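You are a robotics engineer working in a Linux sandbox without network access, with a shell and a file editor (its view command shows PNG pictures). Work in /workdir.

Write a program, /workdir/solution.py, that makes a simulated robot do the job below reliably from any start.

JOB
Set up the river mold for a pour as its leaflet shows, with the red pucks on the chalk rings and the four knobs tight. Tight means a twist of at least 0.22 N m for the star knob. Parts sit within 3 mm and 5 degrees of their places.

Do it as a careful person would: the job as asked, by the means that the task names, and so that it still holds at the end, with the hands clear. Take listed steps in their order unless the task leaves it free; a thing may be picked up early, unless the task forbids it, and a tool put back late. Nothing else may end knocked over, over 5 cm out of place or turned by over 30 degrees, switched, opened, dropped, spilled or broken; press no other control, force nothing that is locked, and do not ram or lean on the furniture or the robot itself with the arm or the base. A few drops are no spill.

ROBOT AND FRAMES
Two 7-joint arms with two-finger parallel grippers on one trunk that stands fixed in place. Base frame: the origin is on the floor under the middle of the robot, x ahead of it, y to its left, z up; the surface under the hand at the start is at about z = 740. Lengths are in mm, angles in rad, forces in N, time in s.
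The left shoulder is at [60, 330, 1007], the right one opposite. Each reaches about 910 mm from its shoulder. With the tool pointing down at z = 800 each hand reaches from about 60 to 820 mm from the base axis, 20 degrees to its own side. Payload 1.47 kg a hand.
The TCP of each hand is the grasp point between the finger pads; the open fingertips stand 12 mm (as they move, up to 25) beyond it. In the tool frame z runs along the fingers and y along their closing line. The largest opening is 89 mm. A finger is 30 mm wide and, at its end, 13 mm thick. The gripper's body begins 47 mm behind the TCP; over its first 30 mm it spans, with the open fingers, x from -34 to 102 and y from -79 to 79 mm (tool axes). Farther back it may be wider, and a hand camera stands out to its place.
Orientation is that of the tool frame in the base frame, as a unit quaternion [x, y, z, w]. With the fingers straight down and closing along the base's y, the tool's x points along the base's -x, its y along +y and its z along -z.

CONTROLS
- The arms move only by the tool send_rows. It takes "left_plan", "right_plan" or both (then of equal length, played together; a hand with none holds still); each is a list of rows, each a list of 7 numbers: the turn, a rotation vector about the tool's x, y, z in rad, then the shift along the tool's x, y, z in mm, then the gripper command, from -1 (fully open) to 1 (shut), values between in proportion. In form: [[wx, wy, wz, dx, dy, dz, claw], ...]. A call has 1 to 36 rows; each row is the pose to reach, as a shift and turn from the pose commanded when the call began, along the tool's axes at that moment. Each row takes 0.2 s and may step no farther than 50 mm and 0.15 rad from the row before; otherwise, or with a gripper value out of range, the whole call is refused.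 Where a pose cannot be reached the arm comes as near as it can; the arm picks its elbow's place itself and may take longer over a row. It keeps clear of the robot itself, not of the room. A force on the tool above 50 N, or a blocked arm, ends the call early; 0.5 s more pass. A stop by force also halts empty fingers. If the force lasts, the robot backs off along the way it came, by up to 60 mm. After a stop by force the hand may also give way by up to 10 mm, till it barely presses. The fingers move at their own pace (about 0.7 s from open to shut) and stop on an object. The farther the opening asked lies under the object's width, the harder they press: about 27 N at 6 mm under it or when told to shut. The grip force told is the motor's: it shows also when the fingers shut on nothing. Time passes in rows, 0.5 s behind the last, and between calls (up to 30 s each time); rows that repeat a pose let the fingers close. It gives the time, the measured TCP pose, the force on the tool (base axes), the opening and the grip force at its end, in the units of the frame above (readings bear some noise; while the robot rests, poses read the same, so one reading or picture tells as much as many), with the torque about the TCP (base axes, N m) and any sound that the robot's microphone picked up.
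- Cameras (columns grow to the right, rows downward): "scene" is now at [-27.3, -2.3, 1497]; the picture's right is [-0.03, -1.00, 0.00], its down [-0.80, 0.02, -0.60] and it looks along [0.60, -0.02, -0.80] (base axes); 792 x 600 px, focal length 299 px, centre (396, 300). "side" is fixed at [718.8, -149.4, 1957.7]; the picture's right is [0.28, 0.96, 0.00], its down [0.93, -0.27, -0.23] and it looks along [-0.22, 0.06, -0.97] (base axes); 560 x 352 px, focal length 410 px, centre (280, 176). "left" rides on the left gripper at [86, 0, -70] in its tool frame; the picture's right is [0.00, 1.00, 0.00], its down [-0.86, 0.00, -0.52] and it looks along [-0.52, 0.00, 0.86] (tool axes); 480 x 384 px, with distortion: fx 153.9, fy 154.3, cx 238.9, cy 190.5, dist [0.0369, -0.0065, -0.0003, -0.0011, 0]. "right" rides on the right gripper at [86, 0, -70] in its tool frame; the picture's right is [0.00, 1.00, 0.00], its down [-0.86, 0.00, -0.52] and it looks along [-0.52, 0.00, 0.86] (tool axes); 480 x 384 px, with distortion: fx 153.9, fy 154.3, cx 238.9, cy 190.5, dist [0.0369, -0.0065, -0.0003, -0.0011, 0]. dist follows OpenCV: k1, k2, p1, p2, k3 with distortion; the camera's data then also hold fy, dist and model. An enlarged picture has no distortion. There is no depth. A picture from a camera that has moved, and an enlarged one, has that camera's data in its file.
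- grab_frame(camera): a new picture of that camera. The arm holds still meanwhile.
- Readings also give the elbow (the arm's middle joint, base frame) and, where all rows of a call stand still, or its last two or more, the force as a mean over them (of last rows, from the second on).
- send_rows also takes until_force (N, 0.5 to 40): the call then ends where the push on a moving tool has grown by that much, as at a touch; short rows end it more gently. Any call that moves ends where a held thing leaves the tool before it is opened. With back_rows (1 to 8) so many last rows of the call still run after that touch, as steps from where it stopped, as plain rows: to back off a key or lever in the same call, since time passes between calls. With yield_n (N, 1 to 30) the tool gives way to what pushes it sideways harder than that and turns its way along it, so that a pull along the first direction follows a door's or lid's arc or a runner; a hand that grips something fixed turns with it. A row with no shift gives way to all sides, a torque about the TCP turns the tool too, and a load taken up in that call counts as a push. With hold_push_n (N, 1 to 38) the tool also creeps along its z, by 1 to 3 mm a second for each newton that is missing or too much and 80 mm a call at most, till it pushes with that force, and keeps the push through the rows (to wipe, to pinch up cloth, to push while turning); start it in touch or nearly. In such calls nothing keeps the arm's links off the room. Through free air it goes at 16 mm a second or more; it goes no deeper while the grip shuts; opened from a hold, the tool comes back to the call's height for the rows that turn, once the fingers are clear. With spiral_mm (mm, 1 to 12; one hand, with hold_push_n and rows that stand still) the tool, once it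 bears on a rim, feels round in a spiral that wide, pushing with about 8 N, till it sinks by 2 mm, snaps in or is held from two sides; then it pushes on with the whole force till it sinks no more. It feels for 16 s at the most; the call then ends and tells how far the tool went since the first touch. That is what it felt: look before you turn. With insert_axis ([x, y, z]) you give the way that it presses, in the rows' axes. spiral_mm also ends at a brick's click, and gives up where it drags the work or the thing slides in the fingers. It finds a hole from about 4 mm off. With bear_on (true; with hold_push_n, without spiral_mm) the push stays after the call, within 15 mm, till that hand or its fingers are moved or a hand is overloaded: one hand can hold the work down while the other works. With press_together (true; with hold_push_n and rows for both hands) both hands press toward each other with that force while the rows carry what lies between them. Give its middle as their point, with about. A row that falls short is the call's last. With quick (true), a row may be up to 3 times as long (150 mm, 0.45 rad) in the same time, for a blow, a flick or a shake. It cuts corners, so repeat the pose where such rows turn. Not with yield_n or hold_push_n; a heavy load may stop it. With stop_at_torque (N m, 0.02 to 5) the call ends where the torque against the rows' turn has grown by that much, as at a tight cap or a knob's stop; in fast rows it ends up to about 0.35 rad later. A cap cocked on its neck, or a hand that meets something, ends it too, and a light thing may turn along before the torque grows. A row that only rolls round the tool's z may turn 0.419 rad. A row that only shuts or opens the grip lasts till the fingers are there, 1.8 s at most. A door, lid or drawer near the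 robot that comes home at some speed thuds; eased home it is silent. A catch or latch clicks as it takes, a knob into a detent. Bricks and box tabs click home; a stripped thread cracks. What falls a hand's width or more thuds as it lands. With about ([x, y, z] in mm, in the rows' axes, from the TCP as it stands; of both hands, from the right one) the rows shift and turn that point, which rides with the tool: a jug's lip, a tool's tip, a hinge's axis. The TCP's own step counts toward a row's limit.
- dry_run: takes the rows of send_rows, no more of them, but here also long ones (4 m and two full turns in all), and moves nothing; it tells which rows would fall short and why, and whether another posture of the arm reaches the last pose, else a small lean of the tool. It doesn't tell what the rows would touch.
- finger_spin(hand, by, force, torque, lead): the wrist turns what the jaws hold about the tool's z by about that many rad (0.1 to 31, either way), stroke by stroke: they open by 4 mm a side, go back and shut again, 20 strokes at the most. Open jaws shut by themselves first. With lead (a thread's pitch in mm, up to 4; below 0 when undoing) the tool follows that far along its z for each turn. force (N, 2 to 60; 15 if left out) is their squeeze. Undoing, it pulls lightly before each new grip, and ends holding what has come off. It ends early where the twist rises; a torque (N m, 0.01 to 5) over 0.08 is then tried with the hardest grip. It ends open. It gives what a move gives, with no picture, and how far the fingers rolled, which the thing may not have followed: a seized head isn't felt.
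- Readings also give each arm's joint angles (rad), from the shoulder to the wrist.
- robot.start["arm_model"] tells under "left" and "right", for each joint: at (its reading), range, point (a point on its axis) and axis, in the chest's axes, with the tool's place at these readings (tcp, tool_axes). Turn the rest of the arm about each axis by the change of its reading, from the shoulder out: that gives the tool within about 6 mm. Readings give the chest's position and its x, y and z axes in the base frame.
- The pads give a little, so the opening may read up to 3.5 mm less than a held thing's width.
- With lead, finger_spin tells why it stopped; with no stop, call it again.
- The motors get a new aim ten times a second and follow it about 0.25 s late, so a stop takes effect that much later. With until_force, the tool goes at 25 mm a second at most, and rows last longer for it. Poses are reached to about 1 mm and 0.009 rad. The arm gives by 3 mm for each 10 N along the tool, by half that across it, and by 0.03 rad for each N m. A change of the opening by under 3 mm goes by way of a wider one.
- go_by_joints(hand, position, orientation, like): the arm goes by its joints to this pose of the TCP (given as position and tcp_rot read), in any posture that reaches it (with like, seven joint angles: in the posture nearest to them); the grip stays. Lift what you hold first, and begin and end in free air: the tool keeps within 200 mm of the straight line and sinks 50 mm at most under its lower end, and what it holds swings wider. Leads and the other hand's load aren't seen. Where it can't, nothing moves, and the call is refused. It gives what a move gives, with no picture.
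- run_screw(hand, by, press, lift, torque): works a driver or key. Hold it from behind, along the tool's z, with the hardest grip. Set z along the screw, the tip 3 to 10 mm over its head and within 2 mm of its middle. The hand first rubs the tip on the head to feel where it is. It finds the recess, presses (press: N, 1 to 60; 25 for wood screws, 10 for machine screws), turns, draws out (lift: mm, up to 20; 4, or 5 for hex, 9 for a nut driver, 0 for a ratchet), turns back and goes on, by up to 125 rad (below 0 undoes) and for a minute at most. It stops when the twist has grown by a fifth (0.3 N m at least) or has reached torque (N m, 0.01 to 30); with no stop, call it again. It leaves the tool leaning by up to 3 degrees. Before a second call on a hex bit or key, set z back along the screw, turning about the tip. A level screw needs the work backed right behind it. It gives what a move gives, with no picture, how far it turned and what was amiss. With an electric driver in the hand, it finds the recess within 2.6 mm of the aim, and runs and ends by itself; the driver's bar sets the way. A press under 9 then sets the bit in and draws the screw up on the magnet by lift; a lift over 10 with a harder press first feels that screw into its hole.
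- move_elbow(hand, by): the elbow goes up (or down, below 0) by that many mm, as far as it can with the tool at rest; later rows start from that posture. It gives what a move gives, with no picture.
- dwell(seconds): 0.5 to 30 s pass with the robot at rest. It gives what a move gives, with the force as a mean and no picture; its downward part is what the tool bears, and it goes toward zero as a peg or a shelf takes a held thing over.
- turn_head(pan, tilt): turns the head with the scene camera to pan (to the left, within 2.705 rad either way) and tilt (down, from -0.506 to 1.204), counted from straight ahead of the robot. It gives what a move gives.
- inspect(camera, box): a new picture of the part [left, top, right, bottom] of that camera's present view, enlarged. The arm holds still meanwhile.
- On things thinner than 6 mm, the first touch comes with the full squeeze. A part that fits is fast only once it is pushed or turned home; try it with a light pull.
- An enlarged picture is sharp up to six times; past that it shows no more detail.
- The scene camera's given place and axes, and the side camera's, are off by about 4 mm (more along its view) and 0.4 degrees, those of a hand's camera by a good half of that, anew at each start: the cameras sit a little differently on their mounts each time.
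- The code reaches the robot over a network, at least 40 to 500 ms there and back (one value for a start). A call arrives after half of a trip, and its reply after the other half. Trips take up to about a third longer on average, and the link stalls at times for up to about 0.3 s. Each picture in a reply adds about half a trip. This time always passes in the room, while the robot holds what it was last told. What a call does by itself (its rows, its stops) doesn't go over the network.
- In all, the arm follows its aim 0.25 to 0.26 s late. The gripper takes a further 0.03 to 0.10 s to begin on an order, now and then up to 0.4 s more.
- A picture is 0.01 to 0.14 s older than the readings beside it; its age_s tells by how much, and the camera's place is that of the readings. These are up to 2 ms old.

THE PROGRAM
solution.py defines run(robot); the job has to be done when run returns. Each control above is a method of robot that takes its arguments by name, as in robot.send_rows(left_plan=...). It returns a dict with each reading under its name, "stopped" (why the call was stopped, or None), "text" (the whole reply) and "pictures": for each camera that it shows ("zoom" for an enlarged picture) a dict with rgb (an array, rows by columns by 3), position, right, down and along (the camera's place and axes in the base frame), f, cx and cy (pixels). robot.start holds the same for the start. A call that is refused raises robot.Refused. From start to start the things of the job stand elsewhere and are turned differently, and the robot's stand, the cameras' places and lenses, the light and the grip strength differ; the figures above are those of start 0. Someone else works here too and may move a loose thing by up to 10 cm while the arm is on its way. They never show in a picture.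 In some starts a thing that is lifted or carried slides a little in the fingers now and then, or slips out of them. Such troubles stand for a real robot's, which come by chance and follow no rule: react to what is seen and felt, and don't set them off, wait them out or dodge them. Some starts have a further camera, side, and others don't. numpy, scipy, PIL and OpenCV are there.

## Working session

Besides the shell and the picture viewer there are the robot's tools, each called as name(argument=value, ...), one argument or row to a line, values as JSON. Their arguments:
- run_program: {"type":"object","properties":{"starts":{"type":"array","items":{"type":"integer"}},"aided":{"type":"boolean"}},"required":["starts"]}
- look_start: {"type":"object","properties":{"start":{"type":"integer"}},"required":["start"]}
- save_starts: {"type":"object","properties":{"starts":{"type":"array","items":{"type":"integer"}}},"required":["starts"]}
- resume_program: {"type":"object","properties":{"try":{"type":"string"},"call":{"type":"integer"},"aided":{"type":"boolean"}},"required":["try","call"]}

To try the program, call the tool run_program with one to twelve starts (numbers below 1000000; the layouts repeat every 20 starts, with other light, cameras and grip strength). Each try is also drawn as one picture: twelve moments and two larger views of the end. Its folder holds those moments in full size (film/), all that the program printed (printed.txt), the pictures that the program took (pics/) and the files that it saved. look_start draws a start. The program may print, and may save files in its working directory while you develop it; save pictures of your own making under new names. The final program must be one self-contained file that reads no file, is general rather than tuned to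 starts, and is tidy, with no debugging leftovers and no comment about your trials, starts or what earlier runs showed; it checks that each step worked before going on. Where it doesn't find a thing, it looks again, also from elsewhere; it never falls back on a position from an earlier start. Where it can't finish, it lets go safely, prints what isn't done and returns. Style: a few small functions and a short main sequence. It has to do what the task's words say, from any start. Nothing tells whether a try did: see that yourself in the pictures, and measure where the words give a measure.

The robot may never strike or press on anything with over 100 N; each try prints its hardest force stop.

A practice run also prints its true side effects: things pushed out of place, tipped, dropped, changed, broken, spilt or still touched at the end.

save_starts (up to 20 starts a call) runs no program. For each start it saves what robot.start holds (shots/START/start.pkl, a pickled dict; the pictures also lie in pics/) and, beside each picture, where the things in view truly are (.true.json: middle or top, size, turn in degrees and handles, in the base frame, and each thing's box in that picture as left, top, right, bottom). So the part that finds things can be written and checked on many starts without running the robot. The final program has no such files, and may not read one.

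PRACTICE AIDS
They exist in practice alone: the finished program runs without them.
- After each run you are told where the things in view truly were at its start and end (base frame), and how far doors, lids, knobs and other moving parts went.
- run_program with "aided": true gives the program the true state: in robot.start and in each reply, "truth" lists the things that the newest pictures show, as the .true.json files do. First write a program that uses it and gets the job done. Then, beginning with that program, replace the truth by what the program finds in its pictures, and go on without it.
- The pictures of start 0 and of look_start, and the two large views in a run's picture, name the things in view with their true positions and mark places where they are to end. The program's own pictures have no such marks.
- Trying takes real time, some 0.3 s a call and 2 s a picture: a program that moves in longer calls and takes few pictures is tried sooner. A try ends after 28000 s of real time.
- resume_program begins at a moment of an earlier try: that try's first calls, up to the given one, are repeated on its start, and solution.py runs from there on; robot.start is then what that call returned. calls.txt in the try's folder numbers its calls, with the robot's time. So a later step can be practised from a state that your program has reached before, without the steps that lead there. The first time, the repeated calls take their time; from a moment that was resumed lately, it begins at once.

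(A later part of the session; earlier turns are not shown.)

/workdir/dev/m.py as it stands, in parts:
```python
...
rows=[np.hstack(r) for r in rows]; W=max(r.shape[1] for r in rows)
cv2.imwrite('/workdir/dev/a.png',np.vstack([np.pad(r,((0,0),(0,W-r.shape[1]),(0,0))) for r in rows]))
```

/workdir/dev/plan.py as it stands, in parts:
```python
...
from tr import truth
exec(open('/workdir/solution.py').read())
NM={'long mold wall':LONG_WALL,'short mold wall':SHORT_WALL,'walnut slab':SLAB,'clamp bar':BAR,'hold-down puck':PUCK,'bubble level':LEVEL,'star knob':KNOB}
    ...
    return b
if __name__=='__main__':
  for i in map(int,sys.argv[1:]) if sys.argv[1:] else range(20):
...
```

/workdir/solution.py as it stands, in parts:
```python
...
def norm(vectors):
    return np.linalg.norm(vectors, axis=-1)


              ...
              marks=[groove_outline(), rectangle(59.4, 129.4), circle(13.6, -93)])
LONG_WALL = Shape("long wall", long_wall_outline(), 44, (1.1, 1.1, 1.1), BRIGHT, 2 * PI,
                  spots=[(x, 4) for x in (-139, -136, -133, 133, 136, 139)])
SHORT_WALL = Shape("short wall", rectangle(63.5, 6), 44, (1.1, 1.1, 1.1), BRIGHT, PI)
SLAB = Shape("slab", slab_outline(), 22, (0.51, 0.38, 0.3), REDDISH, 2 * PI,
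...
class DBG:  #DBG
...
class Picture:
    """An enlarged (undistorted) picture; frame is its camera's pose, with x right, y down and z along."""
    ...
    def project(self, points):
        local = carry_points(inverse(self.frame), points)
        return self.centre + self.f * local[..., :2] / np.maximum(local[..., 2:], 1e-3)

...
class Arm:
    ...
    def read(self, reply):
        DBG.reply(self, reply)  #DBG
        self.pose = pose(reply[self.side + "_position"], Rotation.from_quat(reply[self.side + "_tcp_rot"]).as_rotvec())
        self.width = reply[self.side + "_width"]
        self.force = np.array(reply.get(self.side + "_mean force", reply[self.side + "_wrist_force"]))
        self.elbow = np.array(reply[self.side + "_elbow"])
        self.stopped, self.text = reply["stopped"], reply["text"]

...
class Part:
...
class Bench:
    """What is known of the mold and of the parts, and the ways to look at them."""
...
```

run_program(
  starts=[0,1,2,3,4,5,10],
  aided=true,
)

```text
start 0: the program ran to its end; ended at 297 s after 181 calls; force stops 0; side effects: pm end0 on the floor; picture: runs/016_start0/film.png
truly, at the start (base frame, mm): long mold wall middle [552.0, 167.0, 762.0], turned 8.0 degrees; short mold wall middle [526.0, 296.0, 762.0], turned -90.0 degrees; walnut slab middle [499.0, -283.0, 751.0], turned -3.0 degrees; clamp bar middle [550.0, -477.0, 748.0], turned 95.0 degrees; long mold wall middle [621.0, 241.0, 762.0], turned 0.0 degrees; short mold wall middle [473.0, 448.0, 762.0], turned -171.0 degrees; walnut slab middle [579.0, -381.0, 751.0], turned 177.0 degrees; clamp bar middle [522.0, -568.0, 748.0], turned 89.0 degrees; hold-down puck middle [394.0, 268.0, 751.0], turned -28.0 degrees; hold-down puck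 middle [592.0, 349.0, 751.0], turned 151.0 degrees; hold-down puck middle [722.0, 369.0, 751.0], turned -177.0 degrees; hold-down puck middle [368.0, 171.0, 751.0], turned -3.0 degrees; bubble level middle [522.0, 363.0, 747.0], turned -8.0 degrees; star knob middle [695.0, -13.0, 750.0], turned 96.0 degrees; star knob middle [738.0, 75.0, 750.0], turned -113.0 degrees; star knob middle [756.0, -224.0, 750.0], turned -169.0 degrees
truly, at the end (base frame, mm): long mold wall middle [504.0, 50.0, 765.0], turned -101.0 degrees; short mold wall middle [263.0, 73.0, 6.0], turned 26.0 degrees; walnut slab middle [499.0, -282.0, 751.0], turned -3.0 degrees; clamp bar middle [550.0, -477.0, 748.0], turned 95.0 degrees; long mold wall middle [621.0, 241.0, 762.0], turned 0.0 degrees; short mold wall middle [473.0, 448.0, 762.0], turned -171.0 degrees; walnut slab middle [565.0, -21.0, 770.0], turned -115.0 degrees; clamp bar middle [463.0, -337.0, 753.0], turned 152.0 degrees; hold-down puck middle [396.0, 414.0, 751.0], turned 43.0 degrees; hold-down puck middle [592.0, 349.0, 751.0], turned 151.0 degrees; hold-down puck middle [722.0, 369.0, 751.0], turned -177.0 degrees; hold-down puck middle [368.0, 171.0, 751.0], turned -3.0 degrees; bubble level middle [645.0, 197.0, 747.0], turned 88.0 degrees; star knob middle [695.0, -13.0, 750.0], turned 96.0 degrees; star knob middle [738.0, 75.0, 750.0], turned -113.0 degrees; star knob middle [791.0, -240.0, 753.0], turned -128.0 degrees

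start 1: the program ran to its end; ended at 499 s after 318 calls; force stops 0; side effects: none; picture: runs/016_start1/film.png
truly, at the start (base frame, mm): long mold wall middle [540.0, 229.0, 762.0], turned 7.0 degrees; short mold wall middle [483.0, 425.0, 762.0], turned -3.0 degrees; walnut slab middle [524.0, -208.0, 751.0], turned -2.0 degrees; clamp bar middle [494.0, -382.0, 748.0], turned 85.0 degrees; long mold wall middle [561.0, 313.0, 762.0], turned 10.0 degrees; short mold wall middle [736.0, 441.0, 762.0], turned -156.0 degrees; walnut slab middle [539.0, -293.0, 751.0], turned -180.0 degrees; clamp bar middle [621.0, -506.0, 748.0], turned -48.0 degrees; hold-down puck middle [396.0, 450.0, 751.0], turned -164.0 degrees; hold-down puck middle [555.0, 506.0, 751.0], turned 45.0 degrees; hold-down puck middle [605.0, 399.0, 751.0], turned 73.0 degrees; hold-down puck middle [410.0, 519.0, 751.0], turned 51.0 degrees; bubble level middle [593.0, 452.0, 747.0], turned -160.0 degrees; star knob middle [706.0, 169.0, 750.0], turned 2.0 degrees; star knob middle [702.0, 81.0, 750.0], turned 45.0 degrees; star knob middle [699.0, -91.0, 750.0], turned -153.0 degrees
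truly, at the end (base frame, mm): long mold wall middle [581.0, 20.0, 775.0], turned 90.0 degrees; short mold wall middle [491.0, 25.0, 765.0], turned 77.0 degrees; walnut slab middle [550.0, -32.0, 808.0], turned 24.0 degrees; clamp bar middle [537.0, -120.0, 805.0], turned -79.0 degrees; long mold wall middle [449.0, 20.0, 775.0], turned -90.0 degrees; short mold wall middle [736.0, 441.0, 762.0], turned -156.0 degrees; walnut slab middle [582.0, -98.0, 826.0], turned 120.0 degrees; clamp bar middle [623.0, -344.0, 753.0], turned -167.0 degrees; hold-down puck middle [396.0, 450.0, 751.0], turned -164.0 degrees; hold-down puck middle [730.0, 136.0, 755.0], turned 58.0 degrees; hold-down puck middle [528.0, 287.0, 751.0], turned -149.0 degrees; hold-down puck middle [410.0, 519.0, 751.0], turned 51.0 degrees; bubble level middle [548.0, 267.0, 747.0], turned -136.0 degrees; star knob middle [761.0, 138.0, 753.0], turned -83.0 degrees; star knob middle [702.0, 81.0, 750.0], turned 45.0 degrees; star knob middle [558.0, 46.0, 769.0], turned -129.0 degrees

start 2: the program ran to its end; ended at 587 s after 346 calls; force stops 0; side effects: none; picture: runs/016_start2/film.png
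truly, at the start (base frame, mm): long mold wall middle [714.0, 167.0, 762.0], turned 87.0 degrees; short mold wall middle [623.0, 471.0, 762.0], turned -149.0 degrees; walnut slab middle [490.0, -233.0, 751.0], turned -173.0 degrees; clamp bar middle [424.0, -421.0, 748.0], turned -82.0 degrees; long mold wall middle [517.0, 230.0, 762.0], turned 0.0 degrees; short mold wall middle [530.0, 383.0, 762.0], turned -94.0 degrees; walnut slab middle [598.0, -326.0, 751.0], turned 0.0 degrees; clamp bar middle [425.0, -553.0, 748.0], turned 72.0 degrees; hold-down puck middle [489.0, 152.0, 751.0], turned 147.0 degrees; hold-down puck middle [515.0, 466.0, 751.0], turned 20.0 degrees; hold-down puck middle [378.0, 427.0, 751.0], turned -87.0 degrees; hold-down puck middle [459.0, 427.0, 751.0], turned 102.0 degrees; bubble level middle [586.0, 178.0, 747.0], turned -95.0 degrees; star knob middle [636.0, 91.0, 750.0], turned -14.0 degrees; star knob middle [332.0, -10.0, 750.0], turned 173.0 degrees; star knob middle [639.0, -133.0, 750.0], turned 103.0 degrees
truly, at the end (base frame, mm): long mold wall middle [531.0, -30.0, 775.0], turned 90.0 degrees; short mold wall middle [465.0, -166.0, 775.0], turned 90.0 degrees; walnut slab middle [490.0, -231.0, 751.0], turned -174.0 degrees; clamp bar middle [372.0, -209.0, 769.0], turned 38.0 degrees; long mold wall middle [399.0, -30.0, 775.0], turned -90.0 degrees; short mold wall middle [464.0, 106.0, 775.0], turned -90.0 degrees; walnut slab middle [542.0, -319.0, 764.0], turned 17.0 degrees; clamp bar middle [446.0, -148.0, 805.0], turned 118.0 degrees; hold-down puck middle [489.0, 152.0, 751.0], turned 147.0 degrees; hold-down puck middle [515.0, 466.0, 751.0], turned 20.0 degrees; hold-down puck middle [490.0, 53.0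, 770.0], turned -91.0 degrees; hold-down puck middle [462.0, 222.0, 751.0], turned 178.0 degrees; bubble level middle [600.0, 126.0, 747.0], turned 121.0 degrees; star knob middle [641.0, 56.0, 750.0], turned 167.0 degrees; star knob middle [332.0, -10.0, 750.0], turned 173.0 degrees; star knob middle [639.0, -133.0, 750.0], turned 103.0 degrees

start 3: the program ran to its end; ended at 708 s after 562 calls; force stops 0; side effects: none; picture: runs/016_start3/film.png
truly, at the start (base frame, mm): long mold wall middle [505.0, 135.0, 762.0], turned 0.0 degrees; short mold wall middle [498.0, 401.0, 762.0], turned 10.0 degrees; walnut slab middle [709.0, -336.0, 751.0], turned 2.0 degrees; clamp bar middle [512.0, -489.0, 748.0], turned -97.0 degrees; long mold wall middle [592.0, 206.0, 762.0], turned 2.0 degrees; short mold wall middle [670.0, 331.0, 762.0], turned -131.0 degrees; walnut slab middle [502.0, -418.0, 751.0], turned 179.0 degrees; clamp bar middle [476.0, -581.0, 748.0], turned -75.0 degrees; hold-down puck middle [440.0, 304.0, 751.0], turned -106.0 degrees; hold-down puck middle [375.0, 398.0, 751.0], turned 81.0 degrees; hold-down puck middle [594.0, 92.0, 751.0], turned -91.0 degrees; hold-down puck middle [401.0, 173.0, 751.0], turned -170.0 degrees; bubble level middle [567.0, 271.0, 747.0], turned -170.0 degrees; star knob middle [642.0, 37.0, 750.0], turned -88.0 degrees; star knob middle [685.0, -27.0, 750.0], turned 85.0 degrees; star knob middle [610.0, -168.0, 750.0], turned -5.0 degrees
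truly, at the end (base frame, mm): long mold wall middle [531.0, -80.0, 775.0], turned 90.0 degrees; short mold wall middle [465.0, -216.0, 775.0], turned -90.0 degrees; walnut slab middle [502.0, -79.0, 770.0], turned 90.0 degrees; clamp bar middle [420.0, -39.0, 800.0], turned -164.0 degrees; long mold wall middle [399.0, -80.0, 775.0], turned -90.0 degrees; short mold wall middle [465.0, 56.0, 775.0], turned -90.0 degrees; walnut slab middle [428.0, -80.0, 770.0], turned -90.0 degrees; clamp bar middle [516.0, -112.0, 808.0], turned 11.0 degrees; hold-down puck middle [437.0, -3.0, 792.0], turned -154.0 degrees; hold-down puck middle [511.0, -4.0, 792.0], turned 30.0 degrees; hold-down puck middle [476.0, -116.0, 772.0], turned 80.0 degrees; hold-down puck middle [420.0, -166.0, 792.0], turned 146.0 degrees; bubble level middle [609.0, 174.0, 747.0], turned -135.0 degrees; star knob middle [463.0, 1.0, 776.0], turned -66.0 degrees; star knob middle [685.0, -27.0, 750.0], turned 85.0 degrees; star knob middle [610.0, -133.0, 757.0], turned -103.0 degrees

start 4: the program ran to its end; ended at 839 s after 637 calls; force stops 0; side effects: none; picture: runs/016_start4/film.png
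truly, at the start (base frame, mm): long mold wall middle [559.0, 182.0, 762.0], turned -2.0 degrees; short mold wall middle [552.0, 320.0, 762.0], turned -96.0 degrees; walnut slab middle [512.0, -240.0, 751.0], turned -11.0 degrees; clamp bar middle [497.0, -410.0, 748.0], turned 87.0 degrees; long mold wall middle [564.0, 222.0, 762.0], turned 0.0 degrees; short mold wall middle [680.0, 351.0, 762.0], turned -26.0 degrees; walnut slab middle [540.0, -334.0, 751.0], turned 179.0 degrees; clamp bar middle [678.0, -507.0, 748.0], turned -119.0 degrees; hold-down puck middle [514.0, 400.0, 751.0], turned 162.0 degrees; hold-down puck middle [566.0, 369.0, 751.0], turned -42.0 degrees; hold-down puck middle [389.0, 337.0, 751.0], turned 169.0 degrees; hold-down puck middle [371.0, 163.0, 751.0], turned -23.0 degrees; bubble level middle [425.0, 412.0, 747.0], turned -114.0 degrees; star knob middle [721.0, 80.0, 750.0], turned 5.0 degrees; star knob middle [684.0, -20.0, 750.0], turned -71.0 degrees; star knob middle [687.0, -149.0, 750.0], turned -57.0 degrees
truly, at the end (base frame, mm): long mold wall middle [581.0, -30.0, 775.0], turned 90.0 degrees; short mold wall middle [516.0, 106.0, 775.0], turned -90.0 degrees; walnut slab middle [552.0, -29.0, 770.0], turned 90.0 degrees; clamp bar middle [515.0, 45.0, 811.0], turned 90.0 degrees; long mold wall middle [449.0, -30.0, 775.0], turned -90.0 degrees; short mold wall middle [515.0, -166.0, 775.0], turned -90.0 degrees; walnut slab middle [478.0, -31.0, 770.0], turned -90.0 degrees; clamp bar middle [515.0, -105.0, 811.0], turned -90.0 degrees; hold-down puck middle [412.0, 226.0, 753.0], turned 115.0 degrees; hold-down puck middle [470.0, 43.0, 792.0], turned -35.0 degrees; hold-down puck middle [470.0, -106.0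, 792.0], turned 119.0 degrees; hold-down puck middle [371.0, 163.0, 751.0], turned -23.0 degrees; bubble level middle [520.0, 24.0, 772.0], turned 90.0 degrees; star knob middle [545.0, -56.0, 791.0], turned 135.0 degrees; star knob middle [684.0, -20.0, 750.0], turned -71.0 degrees; star knob middle [691.0, -149.0, 750.0], turned -55.0 degrees

start 5: the program ran to its end; ended at 292 s after 185 calls; force stops 0; side effects: pm puck3 on the floor; picture: runs/016_start5/film.png
truly, at the start (base frame, mm): long mold wall middle [507.0, 114.0, 762.0], turned 0.0 degrees; short mold wall middle [475.0, 213.0, 762.0], turned -83.0 degrees; walnut slab middle [456.0, -285.0, 751.0], turned -6.0 degrees; clamp bar middle [449.0, -456.0, 748.0], turned -95.0 degrees; long mold wall middle [472.0, 157.0, 762.0], turned 2.0 degrees; short mold wall middle [680.0, 365.0, 762.0], turned -53.0 degrees; walnut slab middle [517.0, -380.0, 751.0], turned 175.0 degrees; clamp bar middle [545.0, -584.0, 748.0], turned -140.0 degrees; hold-down puck middle [425.0, 371.0, 751.0], turned 167.0 degrees; hold-down puck middle [380.0, 291.0, 751.0], turned 121.0 degrees; hold-down puck middle [592.0, 232.0, 751.0], turned -37.0 degrees; hold-down puck middle [356.0, 352.0, 751.0], turned -168.0 degrees; bubble level middle [575.0, 381.0, 747.0], turned -54.0 degrees; star knob middle [642.0, -300.0, 750.0], turned 1.0 degrees; star knob middle [627.0, -96.0, 750.0], turned 160.0 degrees; star knob middle [610.0, -21.0, 750.0], turned -115.0 degrees
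truly, at the end (base frame, mm): long mold wall middle [505.0, 135.0, 746.0], turned 0.0 degrees; short mold wall middle [460.0, 242.0, 746.0], turned 40.0 degrees; walnut slab middle [457.0, -285.0, 751.0], turned -7.0 degrees; clamp bar middle [487.0, -323.0, 779.0], turned -48.0 degrees; long mold wall middle [596.0, 82.0, 763.0], turned 48.0 degrees; short mold wall middle [680.0, 365.0, 762.0], turned -53.0 degrees; walnut slab middle [476.0, -179.0, 772.0], turned 122.0 degrees; clamp bar middle [545.0, -584.0, 748.0], turned -140.0 degrees; hold-down puck middle [425.0, 371.0, 751.0], turned 167.0 degrees; hold-down puck middle [380.0, 291.0, 751.0], turned 121.0 degrees; hold-down puck middle [592.0, 232.0, 751.0], turned -37.0 degrees; hold-down puck middle [465.0, 308.0, 11.0], turned 131.0 degrees; bubble level middle [675.0, 66.0, 753.0], turned 88.0 degrees; star knob middle [642.0, -300.0, 750.0], turned 1.0 degrees; star knob middle [627.0, -96.0, 750.0], turned 160.0 degrees; star knob middle [449.0, 35.0, 772.0], turned -133.0 degrees

start 10: the program ran to its end; ended at 355 s after 185 calls; force stops 0; side effects: none; picture: runs/016_start10/film.png
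truly, at the start (base frame, mm): long mold wall middle [664.0, 175.0, 762.0], turned -8.0 degrees; short mold wall middle [497.0, 337.0, 762.0], turned 171.0 degrees; walnut slab middle [489.0, -256.0, 751.0], turned 178.0 degrees; clamp bar middle [576.0, -398.0, 748.0], turned -93.0 degrees; long mold wall middle [586.0, 246.0, 762.0], turned 2.0 degrees; short mold wall middle [698.0, 356.0, 762.0], turned -154.0 degrees; walnut slab middle [511.0, -330.0, 751.0], turned -1.0 degrees; clamp bar middle [667.0, -477.0, 748.0], turned 74.0 degrees; hold-down puck middle [429.0, 396.0, 751.0], turned -37.0 degrees; hold-down puck middle [555.0, 405.0, 751.0], turned -36.0 degrees; hold-down puck middle [462.0, 464.0, 751.0], turned 116.0 degrees; hold-down puck middle [713.0, 482.0, 751.0], turned -87.0 degrees; bubble level middle [551.0, 299.0, 747.0], turned 103.0 degrees; star knob middle [618.0, 328.0, 750.0], turned -116.0 degrees; star knob middle [685.0, -141.0, 750.0], turned 106.0 degrees; star knob middle [678.0, -217.0, 750.0], turned -5.0 degrees
truly, at the end (base frame, mm): long mold wall middle [664.0, 175.0, 762.0], turned -8.0 degrees; short mold wall middle [534.0, -11.0, 781.0], turned 82.0 degrees; walnut slab middle [484.0, -279.0, 751.0], turned 169.0 degrees; clamp bar middle [576.0, -398.0, 748.0], turned -93.0 degrees; long mold wall middle [560.0, -117.0, 802.0], turned -103.0 degrees; short mold wall middle [715.0, 364.0, 746.0], turned 26.0 degrees; walnut slab middle [414.0, -251.0, 773.0], turned -42.0 degrees; clamp bar middle [745.0, -455.0, 748.0], turned 121.0 degrees; hold-down puck middle [391.0, 188.0, 751.0], turned 36.0 degrees; hold-down puck middle [555.0, 405.0, 751.0], turned -36.0 degrees; hold-down puck middle [462.0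, 464.0, 751.0], turned 116.0 degrees; hold-down puck middle [713.0, 482.0, 751.0], turned -87.0 degrees; bubble level middle [454.0, -9.0, 766.0], turned 134.0 degrees; star knob middle [635.0, 314.0, 753.0], turned -7.0 degrees; star knob middle [685.0, -141.0, 750.0], turned 106.0 degrees; star knob middle [678.0, -217.0, 750.0], turned -5.0 degrees
```

```bash
cd /workdir; for s in 0 1 2 3 4 5 10; do grep -e EXC runs/016_start$s/log.txt | cut -c1-100; done; ls runs/016*/drop_*.pkl | wc -l; cat > dev/drops.py <<'EOF'
import sys,glob,pickle,time
exec(open('/workdir/solution.py').read())
DBG.say=lambda *a:0
SH={s.name:s for s in list(globals().values()) if isinstance(s,Shape)}
NM={'long wall':'long mold wall','short wall':'short mold wall','slab':'walnut slab','clamp bar':'clamp bar','puck':'hold-down puck','level':'bubble level','knob':'star knob'}
FILES=sorted(glob.glob('/workdir/runs/016*/drop_*.pkl'))
def load(i):
    d=pickle.load(open(FILES[i],'rb')); pics=[]
    for q in d['pics']:
        p=Picture.__new__(Picture); p.__dict__.update(q); p.image=p.image.astype(np.float32); pics.append(p)
    b=Bench.__new__(Bench); th=[Part(SH[n],f) for n,f in d['things']]
    b.plate,b.studs,b.parts,b.leaflet=th[0],th[1:9],th[9:],d['leaflet']
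    shape=SH[d['shape']]
    known=[p.frame[:3,3] for p in b.parts if p.shape is shape]
    tr=[t for t in d['truth'] if t['name']==NM[shape.name] and all(norm(np.array(t['centre'][:2])-k[:2])>4 for k in known)]
    return b,shape,d['site'],pics,tr
def rgb(p): return np.clip(p.image*215,0,255).astype(np.uint8)[...,::-1].copy()
if __name__=='__main__':
    ims=[]
    for i in range(len(FILES)):
        b,shape,site,pics,tr=load(i)
        if shape.half[0]>30 or not tr: continue
        for t in tr[-1:] if len(tr)==1 else [min(tr,key=lambda t:norm(np.array(t['centre'][:2])-site[:2]))]:
            row=[]
            for p in pics:
                u=p.project(np.array(t['centre'],float)); s=int(60*p.f/norm(p.frame[:3,3]-t['centre']))
                row.append(cv2.resize(cv2.getRectSubPix(rgb(p),(s,s),tuple(map(float,u))),(130,130),interpolation=cv2.INTER_CUBIC))
            im=np.hstack(row); cv2.putText(im,f"{i} {shape.name} t{t['tilt']} z{t['centre'][2]:.0f} d{norm(np.array(t['centre'][:2])-site[:2]):.0f}",(2,12),0,0.45,(0,255,255),1); ims.append(im)
    while len(ims)%5: ims.append(ims[0]*0)
    cv2.imwrite('/workdir/dev/a.png',np.vstack([np.hstack(ims[i:i+5]) for i in range(0,len(ims),5)]))
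    print([(p.image.shape,round(p.f)) for p in pics])
EOF
python3 dev/drops.py
```

```text
[419s #270] EXC Trouble('a short wall is not where it was')
49
[((384, 480, 3), 272), ((384, 480, 3), 271), ((600, 792, 3), 1609)]
```

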